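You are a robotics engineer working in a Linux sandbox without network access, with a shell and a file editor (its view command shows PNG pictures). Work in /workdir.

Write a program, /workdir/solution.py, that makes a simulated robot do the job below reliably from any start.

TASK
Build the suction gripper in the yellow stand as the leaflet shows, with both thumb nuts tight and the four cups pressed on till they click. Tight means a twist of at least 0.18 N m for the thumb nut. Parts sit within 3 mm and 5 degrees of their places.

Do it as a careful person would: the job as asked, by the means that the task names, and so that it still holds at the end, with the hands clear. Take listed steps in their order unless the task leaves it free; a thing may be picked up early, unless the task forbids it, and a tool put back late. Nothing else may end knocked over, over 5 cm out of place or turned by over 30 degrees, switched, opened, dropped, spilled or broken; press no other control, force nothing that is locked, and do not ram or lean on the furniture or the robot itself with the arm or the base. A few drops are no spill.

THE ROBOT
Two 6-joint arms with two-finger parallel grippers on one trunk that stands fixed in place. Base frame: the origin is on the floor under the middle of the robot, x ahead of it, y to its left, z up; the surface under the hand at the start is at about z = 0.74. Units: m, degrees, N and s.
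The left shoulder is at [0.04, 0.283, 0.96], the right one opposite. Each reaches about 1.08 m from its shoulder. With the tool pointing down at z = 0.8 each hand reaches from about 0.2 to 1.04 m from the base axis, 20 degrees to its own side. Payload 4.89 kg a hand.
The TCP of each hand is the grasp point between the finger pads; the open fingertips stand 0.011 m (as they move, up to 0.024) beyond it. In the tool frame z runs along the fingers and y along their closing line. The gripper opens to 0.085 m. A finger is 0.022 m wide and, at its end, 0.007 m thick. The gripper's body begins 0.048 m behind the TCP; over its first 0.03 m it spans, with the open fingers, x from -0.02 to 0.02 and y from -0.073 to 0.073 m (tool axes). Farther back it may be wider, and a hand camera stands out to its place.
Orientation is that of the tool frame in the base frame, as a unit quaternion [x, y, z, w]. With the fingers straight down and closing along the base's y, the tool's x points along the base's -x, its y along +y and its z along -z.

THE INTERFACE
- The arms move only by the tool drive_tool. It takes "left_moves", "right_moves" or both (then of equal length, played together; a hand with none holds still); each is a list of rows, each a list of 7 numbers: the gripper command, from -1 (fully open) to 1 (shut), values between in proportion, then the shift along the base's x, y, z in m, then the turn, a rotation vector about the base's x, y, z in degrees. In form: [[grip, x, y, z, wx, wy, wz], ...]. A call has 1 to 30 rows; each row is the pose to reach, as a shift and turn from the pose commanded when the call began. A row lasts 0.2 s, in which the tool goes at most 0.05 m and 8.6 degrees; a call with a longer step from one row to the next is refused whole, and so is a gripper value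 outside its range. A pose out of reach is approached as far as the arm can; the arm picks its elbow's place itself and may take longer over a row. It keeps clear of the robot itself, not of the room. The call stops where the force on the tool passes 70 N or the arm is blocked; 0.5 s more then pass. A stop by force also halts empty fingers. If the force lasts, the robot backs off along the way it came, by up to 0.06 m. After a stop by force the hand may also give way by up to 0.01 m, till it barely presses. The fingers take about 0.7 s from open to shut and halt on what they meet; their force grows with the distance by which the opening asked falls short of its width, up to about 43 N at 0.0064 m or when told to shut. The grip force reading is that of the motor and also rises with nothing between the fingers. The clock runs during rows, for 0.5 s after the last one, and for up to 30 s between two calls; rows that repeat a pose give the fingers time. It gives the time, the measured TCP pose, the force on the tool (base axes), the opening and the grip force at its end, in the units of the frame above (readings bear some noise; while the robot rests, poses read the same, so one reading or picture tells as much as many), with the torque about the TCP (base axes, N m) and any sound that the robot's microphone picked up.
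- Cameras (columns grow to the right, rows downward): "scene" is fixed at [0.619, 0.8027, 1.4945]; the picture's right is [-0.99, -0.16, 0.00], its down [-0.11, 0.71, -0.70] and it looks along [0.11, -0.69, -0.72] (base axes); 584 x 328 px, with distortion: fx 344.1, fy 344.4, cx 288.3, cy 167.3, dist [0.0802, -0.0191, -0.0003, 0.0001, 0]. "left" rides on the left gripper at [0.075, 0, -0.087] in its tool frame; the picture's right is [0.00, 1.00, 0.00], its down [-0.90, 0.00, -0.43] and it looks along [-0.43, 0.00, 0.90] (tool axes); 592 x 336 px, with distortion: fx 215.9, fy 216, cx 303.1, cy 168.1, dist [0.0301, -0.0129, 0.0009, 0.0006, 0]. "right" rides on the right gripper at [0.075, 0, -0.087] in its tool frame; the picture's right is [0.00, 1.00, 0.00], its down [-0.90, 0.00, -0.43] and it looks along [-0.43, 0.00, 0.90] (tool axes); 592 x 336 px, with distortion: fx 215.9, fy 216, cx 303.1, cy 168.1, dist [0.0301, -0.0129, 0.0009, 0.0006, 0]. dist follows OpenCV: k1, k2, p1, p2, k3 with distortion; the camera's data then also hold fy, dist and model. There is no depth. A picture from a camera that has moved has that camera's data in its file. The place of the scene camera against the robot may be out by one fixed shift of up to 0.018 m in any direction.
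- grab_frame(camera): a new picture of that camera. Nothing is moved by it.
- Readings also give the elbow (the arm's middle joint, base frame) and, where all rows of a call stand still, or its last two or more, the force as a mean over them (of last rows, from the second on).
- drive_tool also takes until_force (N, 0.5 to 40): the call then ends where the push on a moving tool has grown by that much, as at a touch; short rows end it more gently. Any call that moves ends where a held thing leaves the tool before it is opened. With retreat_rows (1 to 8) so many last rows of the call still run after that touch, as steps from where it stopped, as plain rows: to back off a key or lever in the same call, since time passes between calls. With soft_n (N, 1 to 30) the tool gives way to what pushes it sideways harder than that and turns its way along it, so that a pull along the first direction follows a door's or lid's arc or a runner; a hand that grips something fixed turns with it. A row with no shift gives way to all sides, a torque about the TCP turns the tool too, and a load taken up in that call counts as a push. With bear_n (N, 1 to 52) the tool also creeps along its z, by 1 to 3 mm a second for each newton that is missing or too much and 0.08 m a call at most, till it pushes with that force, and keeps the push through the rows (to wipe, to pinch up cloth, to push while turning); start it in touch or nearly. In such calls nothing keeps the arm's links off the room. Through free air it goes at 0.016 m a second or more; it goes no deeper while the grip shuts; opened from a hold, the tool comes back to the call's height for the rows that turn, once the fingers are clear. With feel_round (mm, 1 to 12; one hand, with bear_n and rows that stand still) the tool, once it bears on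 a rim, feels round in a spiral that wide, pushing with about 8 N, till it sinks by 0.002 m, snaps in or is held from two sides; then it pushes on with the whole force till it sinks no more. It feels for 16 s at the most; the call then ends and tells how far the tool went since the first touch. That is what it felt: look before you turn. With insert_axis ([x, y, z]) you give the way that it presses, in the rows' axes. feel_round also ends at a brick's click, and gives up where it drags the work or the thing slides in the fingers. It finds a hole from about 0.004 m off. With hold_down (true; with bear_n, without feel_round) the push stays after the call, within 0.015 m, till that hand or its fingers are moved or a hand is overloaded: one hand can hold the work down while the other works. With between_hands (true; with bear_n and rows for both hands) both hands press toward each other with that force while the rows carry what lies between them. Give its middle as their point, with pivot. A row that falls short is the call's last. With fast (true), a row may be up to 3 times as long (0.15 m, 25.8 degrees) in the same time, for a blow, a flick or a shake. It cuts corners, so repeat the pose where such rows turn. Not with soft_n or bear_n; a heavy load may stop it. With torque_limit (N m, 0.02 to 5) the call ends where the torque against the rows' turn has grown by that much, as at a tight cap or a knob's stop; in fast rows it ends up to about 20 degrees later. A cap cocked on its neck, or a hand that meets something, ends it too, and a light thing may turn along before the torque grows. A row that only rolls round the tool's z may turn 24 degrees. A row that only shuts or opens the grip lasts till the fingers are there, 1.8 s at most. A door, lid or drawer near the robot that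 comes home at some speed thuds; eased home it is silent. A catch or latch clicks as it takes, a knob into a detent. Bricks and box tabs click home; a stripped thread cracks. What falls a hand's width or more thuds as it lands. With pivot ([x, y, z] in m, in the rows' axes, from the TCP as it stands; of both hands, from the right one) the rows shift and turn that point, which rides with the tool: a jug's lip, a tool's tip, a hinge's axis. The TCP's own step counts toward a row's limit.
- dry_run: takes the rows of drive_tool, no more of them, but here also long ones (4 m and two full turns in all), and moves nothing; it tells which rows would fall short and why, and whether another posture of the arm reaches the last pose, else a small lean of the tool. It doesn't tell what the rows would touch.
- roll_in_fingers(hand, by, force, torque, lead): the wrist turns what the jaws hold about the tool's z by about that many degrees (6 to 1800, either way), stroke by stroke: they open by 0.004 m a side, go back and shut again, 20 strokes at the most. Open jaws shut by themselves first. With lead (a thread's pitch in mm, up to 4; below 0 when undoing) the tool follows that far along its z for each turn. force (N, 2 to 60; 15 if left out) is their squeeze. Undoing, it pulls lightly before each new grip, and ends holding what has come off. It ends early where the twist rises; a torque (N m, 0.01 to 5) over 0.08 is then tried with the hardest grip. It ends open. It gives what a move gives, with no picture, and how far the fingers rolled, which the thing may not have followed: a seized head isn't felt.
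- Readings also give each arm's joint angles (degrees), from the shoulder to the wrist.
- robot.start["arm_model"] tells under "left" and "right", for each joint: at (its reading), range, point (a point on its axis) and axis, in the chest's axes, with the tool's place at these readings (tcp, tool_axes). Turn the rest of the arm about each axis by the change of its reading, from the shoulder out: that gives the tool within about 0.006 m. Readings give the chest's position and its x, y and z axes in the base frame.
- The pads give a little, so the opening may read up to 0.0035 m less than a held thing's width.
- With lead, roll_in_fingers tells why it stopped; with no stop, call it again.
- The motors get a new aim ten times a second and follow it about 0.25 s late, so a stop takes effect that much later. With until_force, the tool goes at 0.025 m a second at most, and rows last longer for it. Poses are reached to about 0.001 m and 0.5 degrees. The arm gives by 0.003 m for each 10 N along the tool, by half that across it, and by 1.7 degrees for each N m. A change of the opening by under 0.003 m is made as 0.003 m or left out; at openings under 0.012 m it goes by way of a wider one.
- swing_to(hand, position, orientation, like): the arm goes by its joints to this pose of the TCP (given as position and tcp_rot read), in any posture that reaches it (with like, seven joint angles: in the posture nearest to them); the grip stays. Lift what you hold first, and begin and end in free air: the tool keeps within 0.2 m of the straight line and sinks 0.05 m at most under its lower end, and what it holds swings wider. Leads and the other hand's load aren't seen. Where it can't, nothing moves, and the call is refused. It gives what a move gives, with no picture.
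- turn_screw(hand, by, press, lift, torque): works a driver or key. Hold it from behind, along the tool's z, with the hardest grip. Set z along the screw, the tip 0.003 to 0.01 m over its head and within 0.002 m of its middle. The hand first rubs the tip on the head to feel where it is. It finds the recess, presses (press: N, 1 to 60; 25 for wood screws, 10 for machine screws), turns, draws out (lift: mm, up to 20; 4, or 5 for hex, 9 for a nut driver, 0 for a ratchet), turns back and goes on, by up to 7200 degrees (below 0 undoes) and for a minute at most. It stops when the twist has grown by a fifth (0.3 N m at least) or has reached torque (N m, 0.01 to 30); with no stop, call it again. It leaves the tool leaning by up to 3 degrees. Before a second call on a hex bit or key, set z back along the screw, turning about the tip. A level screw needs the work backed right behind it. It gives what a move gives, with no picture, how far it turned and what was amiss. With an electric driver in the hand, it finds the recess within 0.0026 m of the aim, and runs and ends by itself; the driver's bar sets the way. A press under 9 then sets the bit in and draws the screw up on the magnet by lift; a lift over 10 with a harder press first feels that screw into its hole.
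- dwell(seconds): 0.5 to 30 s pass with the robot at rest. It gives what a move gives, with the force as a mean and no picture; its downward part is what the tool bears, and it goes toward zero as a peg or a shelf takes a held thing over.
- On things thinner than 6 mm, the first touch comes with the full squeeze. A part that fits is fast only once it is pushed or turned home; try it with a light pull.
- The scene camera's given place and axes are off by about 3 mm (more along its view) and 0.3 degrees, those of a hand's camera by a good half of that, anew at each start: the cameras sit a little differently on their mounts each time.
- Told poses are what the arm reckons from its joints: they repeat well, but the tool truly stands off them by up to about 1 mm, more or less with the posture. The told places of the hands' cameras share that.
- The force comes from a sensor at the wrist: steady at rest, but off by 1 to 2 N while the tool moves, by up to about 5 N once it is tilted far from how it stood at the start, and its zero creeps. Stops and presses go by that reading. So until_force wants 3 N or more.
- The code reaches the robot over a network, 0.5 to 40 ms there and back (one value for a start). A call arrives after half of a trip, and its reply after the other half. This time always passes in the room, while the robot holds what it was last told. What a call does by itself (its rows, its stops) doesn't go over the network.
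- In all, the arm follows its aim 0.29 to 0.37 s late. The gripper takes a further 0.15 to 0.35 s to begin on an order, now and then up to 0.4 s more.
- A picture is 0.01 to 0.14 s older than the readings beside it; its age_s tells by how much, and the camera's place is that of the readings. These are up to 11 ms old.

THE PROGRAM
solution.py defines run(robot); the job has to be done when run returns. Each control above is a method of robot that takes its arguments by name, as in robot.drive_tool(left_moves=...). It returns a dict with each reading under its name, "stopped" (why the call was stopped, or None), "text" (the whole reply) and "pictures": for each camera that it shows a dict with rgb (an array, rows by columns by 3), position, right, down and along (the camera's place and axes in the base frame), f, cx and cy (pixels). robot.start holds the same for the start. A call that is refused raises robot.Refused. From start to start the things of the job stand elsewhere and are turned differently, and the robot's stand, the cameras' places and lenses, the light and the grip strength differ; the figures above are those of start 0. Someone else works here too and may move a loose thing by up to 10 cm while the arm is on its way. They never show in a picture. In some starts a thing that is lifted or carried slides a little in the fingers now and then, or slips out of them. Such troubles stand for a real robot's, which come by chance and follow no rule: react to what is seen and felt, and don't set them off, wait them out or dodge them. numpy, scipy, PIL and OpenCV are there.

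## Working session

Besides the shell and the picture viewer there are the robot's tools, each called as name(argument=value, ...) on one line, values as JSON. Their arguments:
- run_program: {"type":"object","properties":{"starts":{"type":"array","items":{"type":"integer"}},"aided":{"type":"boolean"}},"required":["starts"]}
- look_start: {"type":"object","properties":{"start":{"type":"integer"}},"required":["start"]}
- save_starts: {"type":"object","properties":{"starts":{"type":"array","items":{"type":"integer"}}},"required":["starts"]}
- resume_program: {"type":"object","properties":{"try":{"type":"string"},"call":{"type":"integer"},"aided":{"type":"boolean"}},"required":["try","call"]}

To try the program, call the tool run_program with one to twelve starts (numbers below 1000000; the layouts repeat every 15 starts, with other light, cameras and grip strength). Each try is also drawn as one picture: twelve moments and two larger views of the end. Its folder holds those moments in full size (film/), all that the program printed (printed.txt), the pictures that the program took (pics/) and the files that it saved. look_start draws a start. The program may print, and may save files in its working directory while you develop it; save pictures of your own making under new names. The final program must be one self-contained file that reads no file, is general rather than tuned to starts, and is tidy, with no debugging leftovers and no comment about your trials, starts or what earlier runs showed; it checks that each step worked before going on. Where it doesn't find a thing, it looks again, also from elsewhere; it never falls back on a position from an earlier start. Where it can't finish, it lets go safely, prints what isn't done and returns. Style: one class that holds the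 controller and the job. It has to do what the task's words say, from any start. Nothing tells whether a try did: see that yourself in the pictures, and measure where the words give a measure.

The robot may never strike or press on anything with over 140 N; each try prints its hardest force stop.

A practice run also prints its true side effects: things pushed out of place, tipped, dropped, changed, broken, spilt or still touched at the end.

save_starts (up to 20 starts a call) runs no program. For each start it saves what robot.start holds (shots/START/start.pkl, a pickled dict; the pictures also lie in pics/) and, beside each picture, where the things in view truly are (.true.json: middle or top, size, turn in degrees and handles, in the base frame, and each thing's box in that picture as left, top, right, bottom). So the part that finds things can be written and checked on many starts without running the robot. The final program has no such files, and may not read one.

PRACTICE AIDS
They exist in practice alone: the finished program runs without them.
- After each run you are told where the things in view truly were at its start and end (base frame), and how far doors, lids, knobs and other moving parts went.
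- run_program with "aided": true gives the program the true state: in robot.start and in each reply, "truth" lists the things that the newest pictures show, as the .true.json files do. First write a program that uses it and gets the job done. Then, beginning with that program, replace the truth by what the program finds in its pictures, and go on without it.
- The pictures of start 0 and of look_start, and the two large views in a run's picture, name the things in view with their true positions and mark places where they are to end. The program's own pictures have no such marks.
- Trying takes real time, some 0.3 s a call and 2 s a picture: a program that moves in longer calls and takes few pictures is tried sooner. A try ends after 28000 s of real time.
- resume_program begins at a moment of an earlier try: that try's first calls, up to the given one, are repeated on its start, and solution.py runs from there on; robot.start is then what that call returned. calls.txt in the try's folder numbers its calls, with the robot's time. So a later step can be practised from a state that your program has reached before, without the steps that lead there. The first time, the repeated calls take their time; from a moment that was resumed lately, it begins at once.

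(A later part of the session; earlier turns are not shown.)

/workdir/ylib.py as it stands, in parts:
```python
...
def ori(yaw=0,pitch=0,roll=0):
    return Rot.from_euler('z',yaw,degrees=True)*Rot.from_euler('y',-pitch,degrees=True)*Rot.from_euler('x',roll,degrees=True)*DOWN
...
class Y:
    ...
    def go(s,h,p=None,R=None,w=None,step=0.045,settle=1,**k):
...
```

View /workdir/pics/a.png

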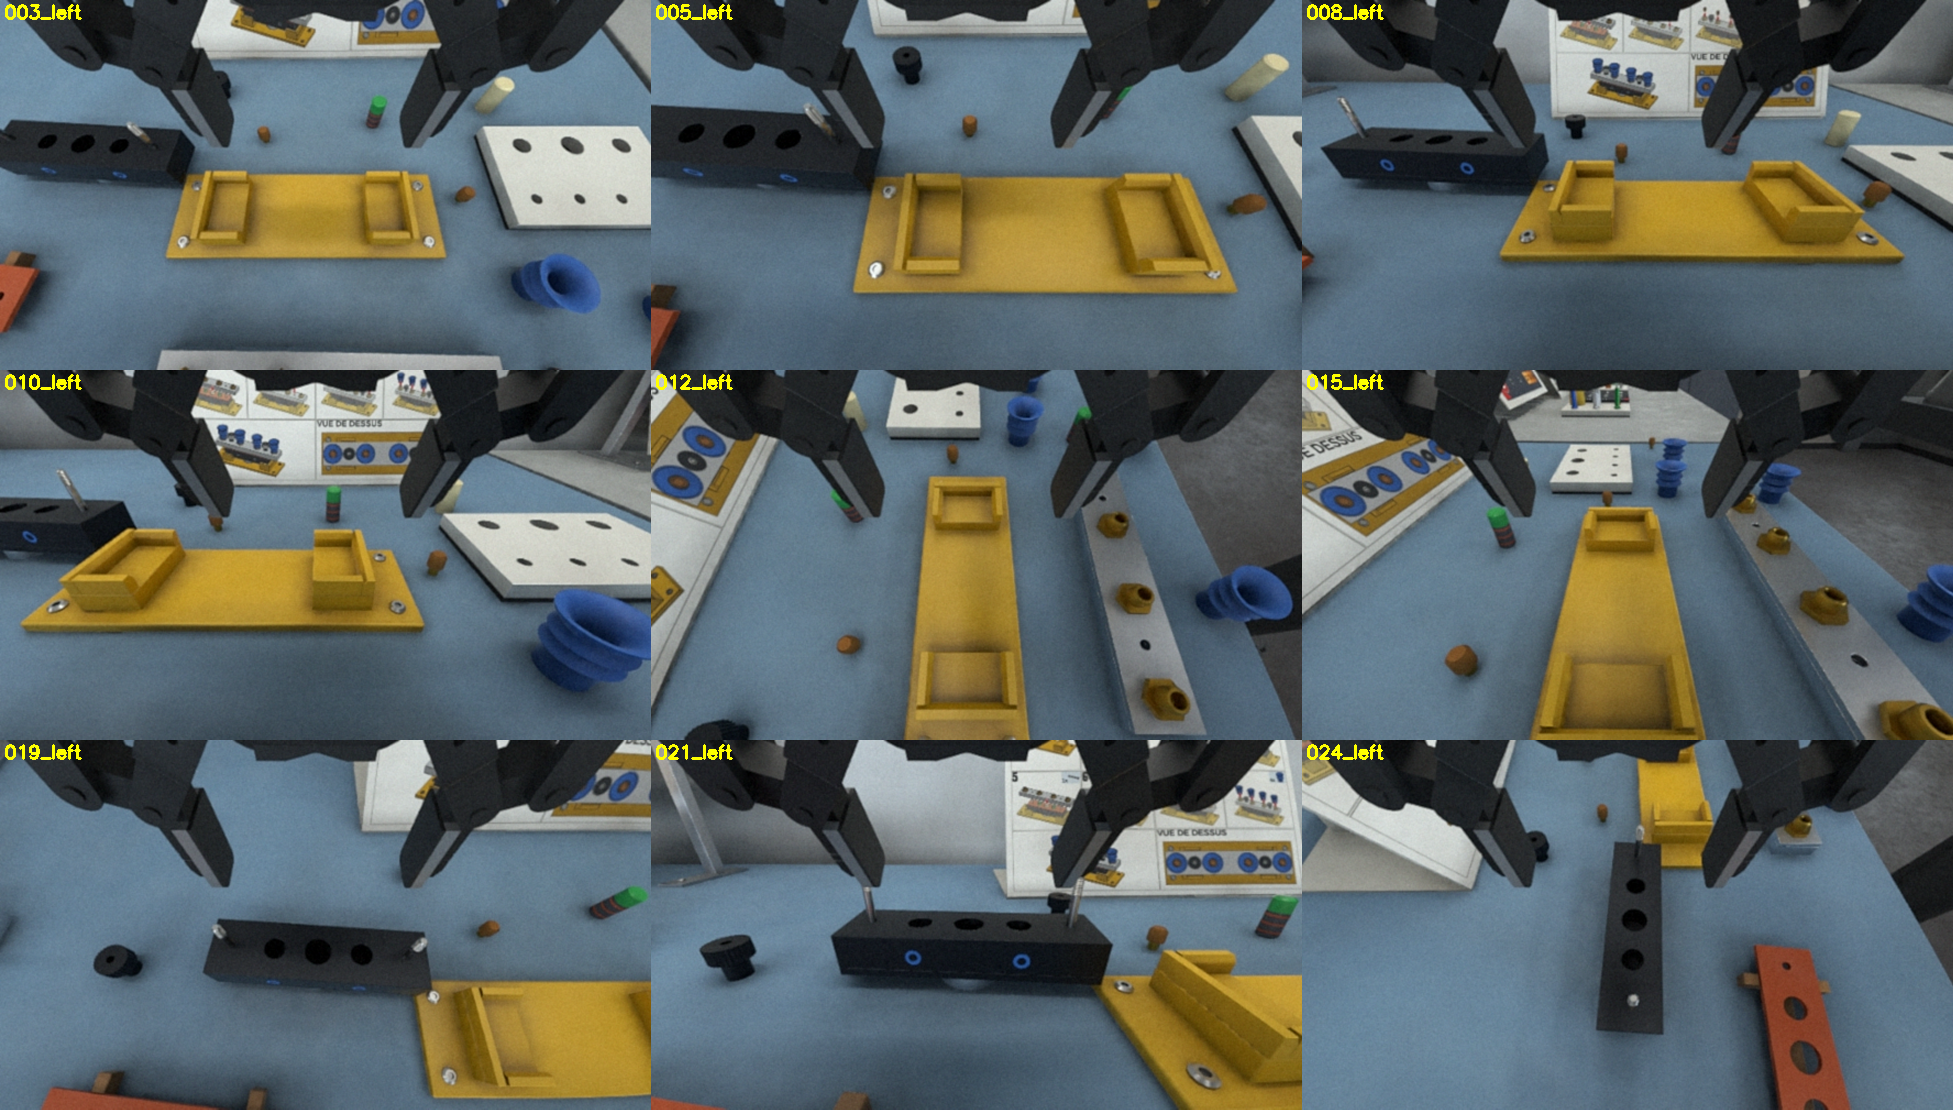

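View /workdir/pics/b.png

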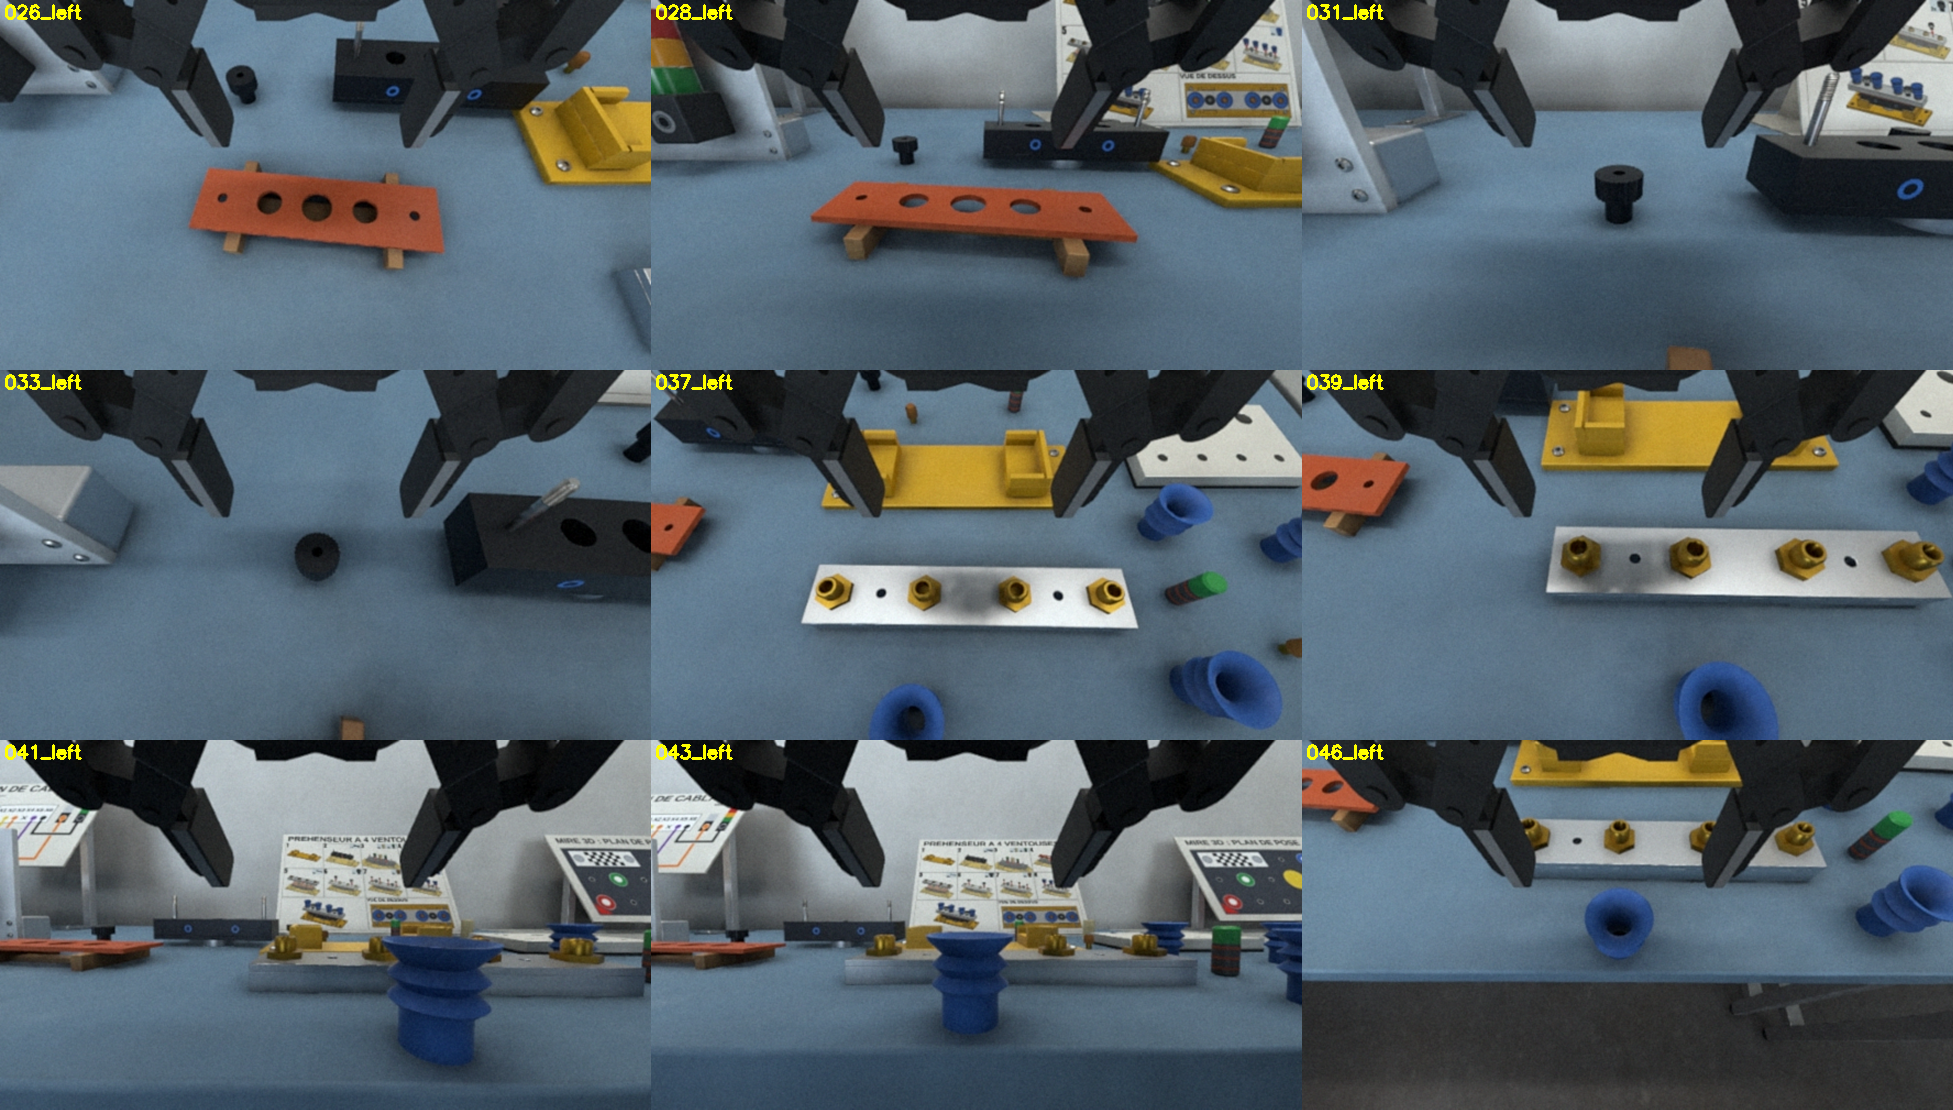

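View /workdir/pics/c.png

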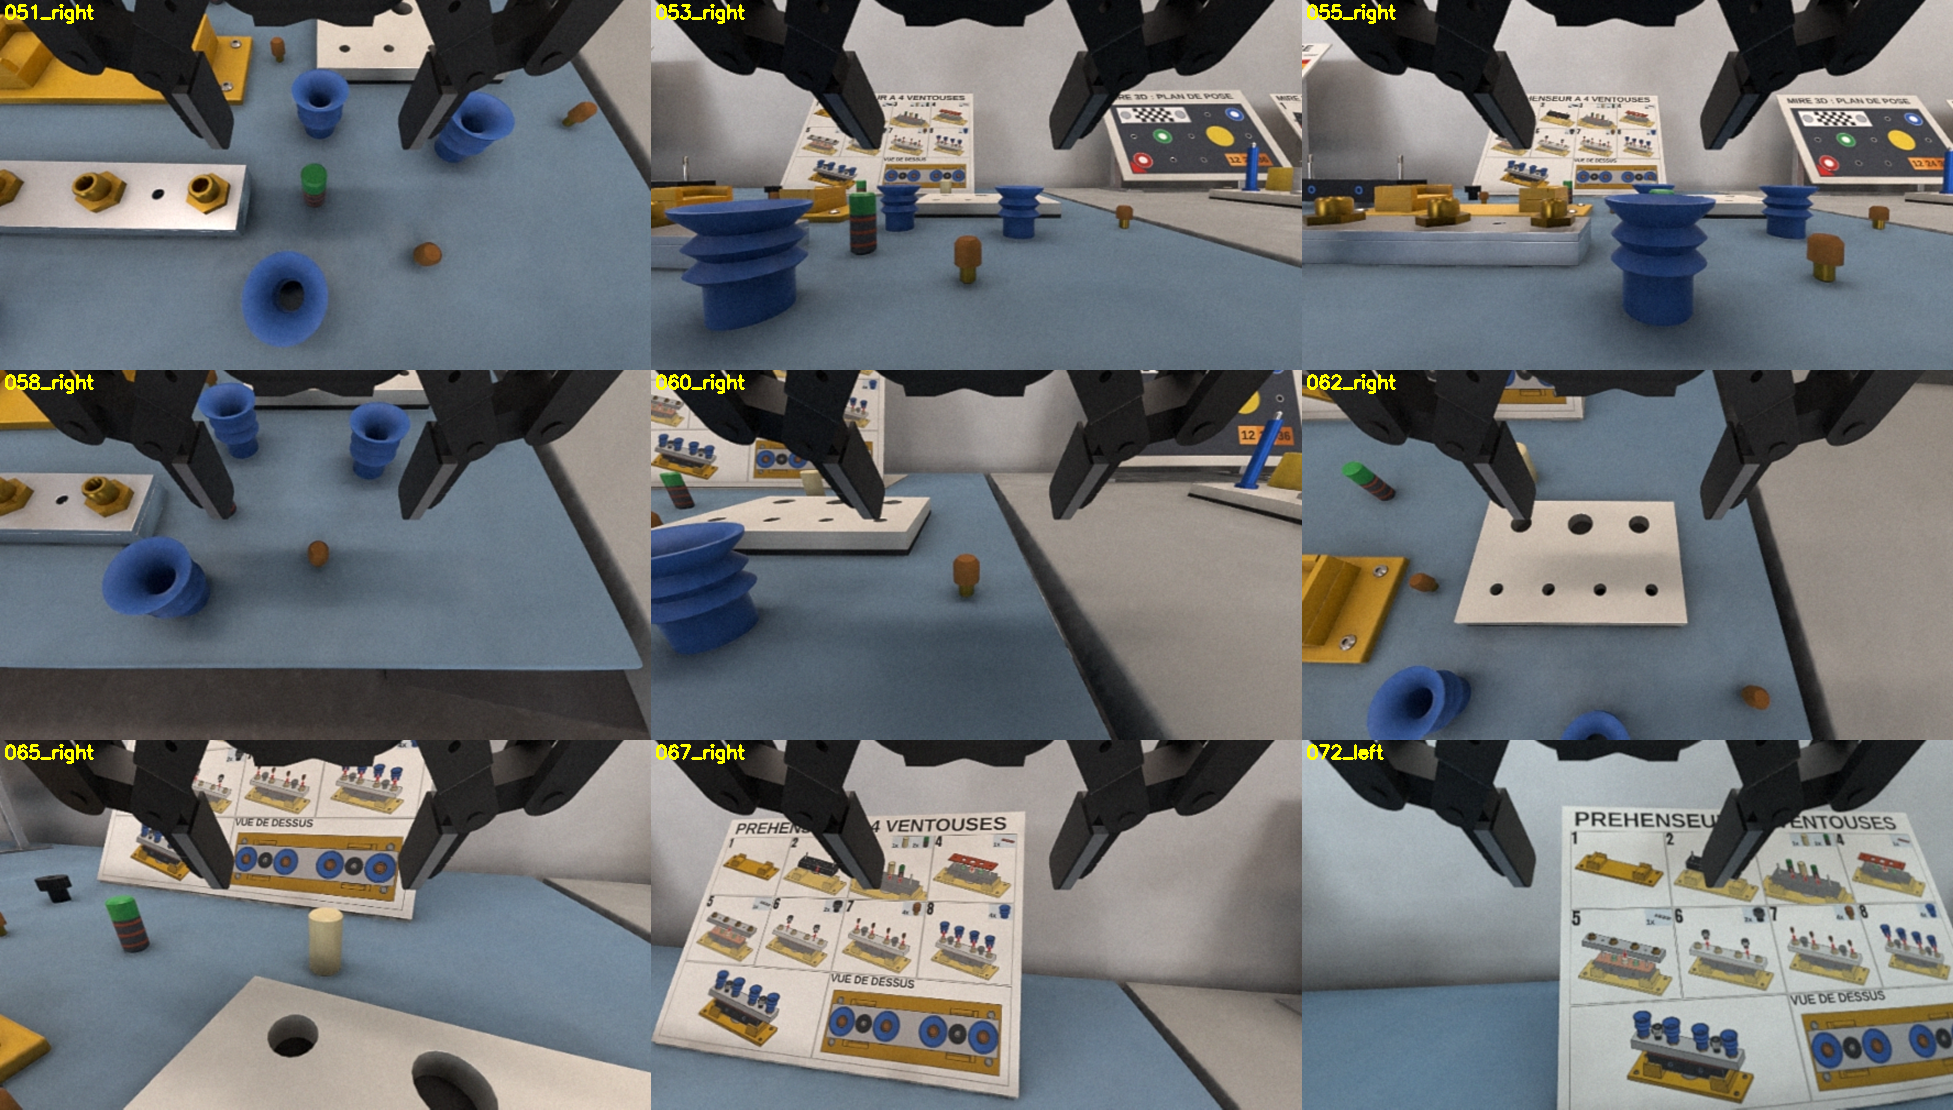

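```bash
cd /workdir; cat > e8.py <<'EOF'
CAMP=np.array([0.075,0,-0.087])
def run(robot):
    y=Y(robot); data=[]; truth={}
    def snap(h,tag):
        r=robot.grab_frame(camera=h); p=dict(r['pictures'][h])
        p.update(hand=h,tag=tag,p=y.last[h+'_position'],q=y.last[h+'_tcp_rot'],w=y.last[h+'_gripper_width'],cp=y.p[h].copy(),cq=y.R[h].as_quat(),truth=r.get('truth'),joints=y.last[h+'_joint angles'])
        data.append(p)
        t=r.get('truth') or []
        if isinstance(t,dict): t=t.get('things',[])
        for i in t: truth[(i['name'],tuple(i['centre']))]=i
    def look(h,cam,R,tag):
        y.go(h,np.array(cam)-R.apply(CAMP),R,w=0.085,settle=2); snap(h,tag)
    y.go('right',[0.6,-0.4,1.05])
    for cam,pitch,yaw in [((0.64,0.45,1.04),0,0),((0.78,0.45,1.04),20,0),((0.76,0.15,1.04),22,-10),((0.64,0.15,1.04),0,0)]:
        look('left',cam,ori(yaw,pitch),'survey')
    y.go('left',[0.6,0.4,1.05],ori())
    for cam,pitch,yaw in [((0.64,-0.3,1.04),0,0),((0.78,-0.3,1.04),20,0),((0.76,-0.08,1.04),22,10),((0.64,-0.08,1.04),0,0)]:
        look('right',cam,ori(yaw,pitch),'survey')
    T=list(truth.values()); print(len(T),sorted(t['name'] for t in T))
    for h,sg in (('right',-1),('left',1)):
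        seen=set()
        for t in T:
            c=np.array(t['centre']); d=c[:2]-[0.06,0.42*sg]
            if (c[1]>-0.05)!=(sg>0) or t['name'] in seen: continue
            seen.add(t['name']); r=np.linalg.norm(d); az=np.degrees(np.arctan2(d[1],d[0]))
            pitch=0 if r<0.88 else min(40,(r-0.88)*250+10)
            R=ori(az,pitch); z=R.apply([0,0,1])
            p=np.array([c[0],c[1],0.76])-z*0.024; p[2]=0.875 if t['name'].startswith('ejector h') else 0.86
            y.go(h,[*y.p[h][:2],0.92],settle=0); y.go(h,[p[0]-0.02,p[1],0.92],R,settle=0); y.go(h,p,R,settle=2); snap(h,t['name'])
        y.go(h,[*y.p[h][:2],0.95],settle=0); y.go(h,[0.6,0.4*sg,1.05],ori())
    pickle.dump(data,open('data.pkl','wb'))
EOF
cat ylib.py e8.py > solution.py
```

```text
(no output)
```

run_program(starts=[1,2,3,4], aided=true)

```text
start 1: the program ran to its end; ended at 67 s after 58 calls; force stops 0; side effects: none; picture: runs/011_start1/film.png
truly, at the start (base frame, m): ejector housing middle [0.916, 0.337, 0.777], turned 105.0 degrees; ejector cartridge middle [0.69, -0.36, 0.759], turned 7.0 degrees; ejector cartridge middle [0.895, -0.241, 0.764], turned -2.0 degrees; silencer middle [0.732, -0.133, 0.759], turned 72.0 degrees; gasket middle [0.766, 0.291, 0.756], turned -111.0 degrees; cup bar middle [0.668, 0.1, 0.756], turned -89.0 degrees; bronze strainer middle [0.88, 0.202, 0.75], turned -56.0 degrees; bronze strainer middle [0.867, 0.066, 0.758], turned -33.0 degrees; bronze strainer middle [0.934, -0.069, 0.75], turned 147.0 degrees; bronze strainer middle [0.987, -0.145, 0.75], turned 87.0 degrees; thumb nut middle [0.676, 0.302, 0.753], turned -131.0 degrees; thumb nut middle [0.996, 0.125, 0.753], turned 133.0 degrees; bellows cup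 middle [0.715, -0.289, 0.76], turned -24.0 degrees; bellows cup middle [0.68, -0.102, 0.76], turned -176.0 degrees; bellows cup middle [1.0, -0.051, 0.76], turned 98.0 degrees; bellows cup middle [0.675, -0.228, 0.76], turned 178.0 degrees
truly, at the end (base frame, m): ejector housing middle [0.916, 0.337, 0.777], turned 105.0 degrees; ejector cartridge middle [0.69, -0.36, 0.759], turned 7.0 degrees; ejector cartridge middle [0.895, -0.241, 0.764], turned -2.0 degrees; silencer middle [0.732, -0.133, 0.759], turned 72.0 degrees; gasket middle [0.766, 0.291, 0.756], turned -111.0 degrees; cup bar middle [0.668, 0.1, 0.756], turned -89.0 degrees; bronze strainer middle [0.88, 0.202, 0.75], turned -56.0 degrees; bronze strainer middle [0.867, 0.066, 0.758], turned -33.0 degrees; bronze strainer middle [0.934, -0.069, 0.75], turned 147.0 degrees; bronze strainer middle [0.987, -0.145, 0.75], turned 87.0 degrees; thumb nut middle [0.676, 0.302, 0.753], turned -131.0 degrees; thumb nut middle [0.996, 0.125, 0.753], turned 133.0 degrees; bellows cup middle [0.715, -0.289, 0.76], turned -24.0 degrees; bellows cup middle [0.68, -0.102, 0.76], turned -176.0 degrees; bellows cup middle [1.0, -0.051, 0.76], turned 98.0 degrees; bellows cup middle [0.675, -0.228, 0.76], turned 178.0 degrees
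16 ['bellows cup', 'bellows cup', 'bellows cup', 'bellows cup', 'bronze strainer', 'bronze strainer', 'bronze strainer', 'bronze strainer', 'cup bar', 'ejector cartridge', 'ejector cartridge', 'ejector housing', 'gasket', 'silencer', 'thumb nut', 'thumb nut']

start 2: the program ran to its end; ended at 71 s after 62 calls; force stops 0; side effects: none; picture: runs/011_start2/film.png
truly, at the start (base frame, m): ejector housing middle [0.948, 0.313, 0.777], turned -74.0 degrees; ejector cartridge middle [0.692, -0.26, 0.759], turned -122.0 degrees; ejector cartridge middle [0.797, -0.244, 0.759], turned 44.0 degrees; silencer middle [1.013, -0.002, 0.759], turned -12.0 degrees; gasket middle [0.808, 0.263, 0.756], turned -99.0 degrees; cup bar middle [0.713, 0.042, 0.756], turned -90.0 degrees; bronze strainer middle [0.944, 0.033, 0.75], turned -40.0 degrees; bronze strainer middle [1.042, -0.291, 0.75], turned -93.0 degrees; bronze strainer middle [0.765, -0.079, 0.75], turned -51.0 degrees; bronze strainer middle [0.915, -0.148, 0.75], turned -104.0 degrees; thumb nut middle [0.669, 0.272, 0.753], turned 6.0 degrees; thumb nut middle [0.724, 0.201, 0.753], turned 23.0 degrees; bellows cup middle [0.78, -0.39, 0.76], turned 55.0 degrees; bellows cup middle [0.775, 0.0, 0.76], turned 87.0 degrees; bellows cup middle [0.641, 0.055, 0.76], turned -176.0 degrees; bellows cup middle [0.786, -0.185, 0.76], turned 84.0 degrees
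truly, at the end (base frame, m): ejector housing middle [0.948, 0.313, 0.777], turned -74.0 degrees; ejector cartridge middle [0.692, -0.26, 0.759], turned -122.0 degrees; ejector cartridge middle [0.797, -0.244, 0.759], turned 44.0 degrees; silencer middle [1.013, -0.002, 0.759], turned -12.0 degrees; gasket middle [0.808, 0.263, 0.756], turned -99.0 degrees; cup bar middle [0.713, 0.042, 0.756], turned -90.0 degrees; bronze strainer middle [0.944, 0.033, 0.75], turned -40.0 degrees; bronze strainer middle [1.042, -0.291, 0.75], turned -93.0 degrees; bronze strainer middle [0.765, -0.079, 0.75], turned -51.0 degrees; bronze strainer middle [0.915, -0.148, 0.75], turned -104.0 degrees; thumb nut middle [0.724, 0.201, 0.753], turned 23.0 degrees; bellows cup middle [0.78, -0.39, 0.76], turned 55.0 degrees; bellows cup middle [0.775, 0.0, 0.76], turned 87.0 degrees; bellows cup middle [0.641, 0.055, 0.76], turned -176.0 degrees; bellows cup middle [0.786, -0.185, 0.76], turned 84.0 degrees; gasket rest middle [0.808, 0.263, 0.747], turned -99.0 degrees
16 ['bellows cup', 'bellows cup', 'bellows cup', 'bellows cup', 'bronze strainer', 'bronze strainer', 'bronze strainer', 'bronze strainer', 'cup bar', 'ejector cartridge', 'ejector cartridge', 'ejector housing', 'gasket', 'silencer', 'thumb nut', 'thumb nut']

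start 3: the program ran to its end; ended at 72 s after 58 calls; force stops 0; side effects: none; picture: runs/011_start3/film.png
truly, at the start (base frame, m): ejector housing middle [0.952, 0.283, 0.777], turned 92.0 degrees; ejector cartridge middle [0.778, -0.382, 0.759], turned 139.0 degrees; ejector cartridge middle [0.702, -0.325, 0.759], turned -61.0 degrees; silencer middle [0.77, 0.06, 0.759], turned -70.0 degrees; gasket middle [0.764, 0.305, 0.756], turned -84.0 degrees; cup bar middle [0.692, 0.018, 0.756], turned -81.0 degrees; bronze strainer middle [0.947, -0.066, 0.75], turned 99.0 degrees; bronze strainer middle [0.707, -0.267, 0.75], turned -98.0 degrees; bronze strainer middle [0.844, 0.03, 0.758], turned 120.0 degrees; bronze strainer middle [0.782, -0.245, 0.75], turned 125.0 degrees; thumb nut middle [0.657, 0.299, 0.753], turned -109.0 degrees; thumb nut middle [0.685, 0.193, 0.753], turned -80.0 degrees; bellows cup middle [1.017, -0.221, 0.76], turned -23.0 degrees; bellows cup middle [0.942, -0.126, 0.76], turned 121.0 degrees; bellows cup middle [0.776, -0.183, 0.76], turned 101.0 degrees; bellows cup middle [0.666, -0.209, 0.76], turned 176.0 degrees
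truly, at the end (base frame, m): ejector housing middle [0.952, 0.283, 0.777], turned 92.0 degrees; ejector cartridge middle [0.778, -0.382, 0.759], turned 139.0 degrees; ejector cartridge middle [0.702, -0.325, 0.759], turned -61.0 degrees; silencer middle [0.77, 0.06, 0.759], turned -70.0 degrees; gasket middle [0.764, 0.305, 0.756], turned -84.0 degrees; cup bar middle [0.692, 0.018, 0.756], turned -81.0 degrees; bronze strainer middle [0.947, -0.066, 0.75], turned 99.0 degrees; bronze strainer middle [0.707, -0.267, 0.75], turned -98.0 degrees; bronze strainer middle [0.844, 0.03, 0.758], turned 120.0 degrees; bronze strainer middle [0.782, -0.245, 0.75], turned 125.0 degrees; thumb nut middle [0.657, 0.299, 0.753], turned -109.0 degrees; thumb nut middle [0.685, 0.193, 0.753], turned -80.0 degrees; bellows cup middle [1.017, -0.221, 0.76], turned -23.0 degrees; bellows cup middle [0.942, -0.126, 0.76], turned 121.0 degrees; bellows cup middle [0.776, -0.183, 0.76], turned 101.0 degrees; bellows cup middle [0.666, -0.209, 0.76], turned 176.0 degrees
16 ['bellows cup', 'bellows cup', 'bellows cup', 'bellows cup', 'bronze strainer', 'bronze strainer', 'bronze strainer', 'bronze strainer', 'cup bar', 'ejector cartridge', 'ejector cartridge', 'ejector housing', 'gasket', 'silencer', 'thumb nut', 'thumb nut']

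start 4: the program ran to its end; ended at 75 s after 62 calls; force stops 0; side effects: none; picture: runs/011_start4/film.png
truly, at the start (base frame, m): ejector housing middle [0.961, 0.437, 0.777], turned 41.0 degrees; ejector cartridge middle [0.959, 0.08, 0.759], turned 87.0 degrees; ejector cartridge middle [0.787, -0.281, 0.759], turned -19.0 degrees; silencer middle [0.652, -0.07, 0.759], turned -143.0 degrees; gasket middle [0.815, 0.325, 0.756], turned -90.0 degrees; cup bar middle [0.739, 0.114, 0.756], turned -83.0 degrees; bronze strainer middle [0.722, -0.319, 0.75], turned -126.0 degrees; bronze strainer middle [0.688, -0.262, 0.75], turned 158.0 degrees; bronze strainer middle [0.724, -0.182, 0.75], turned -100.0 degrees; bronze strainer middle [0.826, -0.352, 0.75], turned -160.0 degrees; thumb nut middle [0.938, 0.2, 0.753], turned 59.0 degrees; thumb nut middle [0.689, 0.34, 0.753], turned 132.0 degrees; bellows cup middle [0.912, 0.097, 0.76], turned -94.0 degrees; bellows cup middle [0.861, -0.09, 0.76], turned -15.0 degrees; bellows cup middle [0.67, -0.182, 0.76], turned 40.0 degrees; bellows cup middle [0.791, -0.128, 0.76], turned 16.0 degrees
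truly, at the end (base frame, m): ejector housing middle [0.961, 0.437, 0.777], turned 41.0 degrees; ejector cartridge middle [0.959, 0.08, 0.759], turned 87.0 degrees; ejector cartridge middle [0.787, -0.281, 0.759], turned -19.0 degrees; silencer middle [0.652, -0.07, 0.759], turned -143.0 degrees; gasket middle [0.815, 0.325, 0.756], turned -90.0 degrees; cup bar middle [0.739, 0.114, 0.756], turned -83.0 degrees; bronze strainer middle [0.722, -0.319, 0.75], turned -126.0 degrees; bronze strainer middle [0.688, -0.262, 0.75], turned 158.0 degrees; bronze strainer middle [0.724, -0.182, 0.75], turned -100.0 degrees; bronze strainer middle [0.826, -0.352, 0.75], turned -160.0 degrees; thumb nut middle [0.938, 0.2, 0.753], turned 59.0 degrees; thumb nut middle [0.689, 0.34, 0.753], turned 132.0 degrees; bellows cup middle [0.912, 0.097, 0.76], turned -94.0 degrees; bellows cup middle [0.861, -0.09, 0.76], turned -15.0 degrees; bellows cup middle [0.67, -0.182, 0.76], turned 40.0 degrees; bellows cup middle [0.791, -0.128, 0.76], turned 16.0 degrees
16 ['bellows cup', 'bellows cup', 'bellows cup', 'bellows cup', 'bronze strainer', 'bronze strainer', 'bronze strainer', 'bronze strainer', 'cup bar', 'ejector cartridge', 'ejector cartridge', 'ejector housing', 'gasket', 'silencer', 'thumb nut', 'thumb nut']
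```

```bash
cd /workdir; ls -la --time-style=full-iso runs/*/printed.txt | tail -5; for d in runs/01[1-9]*; do tail -1 $d/calls.txt; done
```

```text
-rw-r--r-- 1 agent agent  1868 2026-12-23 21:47:19.420191881 +0000 runs/010_start0/printed.txt
-rw-r--r-- 1 agent agent   260 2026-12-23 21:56:34.456218415 +0000 runs/011_start1/printed.txt
-rw-r--r-- 1 agent agent   260 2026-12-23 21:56:32.832218338 +0000 runs/011_start2/printed.txt
-rw-r--r-- 1 agent agent   260 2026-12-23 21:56:32.808218336 +0000 runs/011_start3/printed.txt
-rw-r--r-- 1 agent agent   260 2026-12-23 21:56:34.700218427 +0000 runs/011_start4/printed.txt
58 67.0 s drive_tool
62 71.5 s drive_tool
58 72.0 s drive_tool
62 75.5 s drive_tool
```

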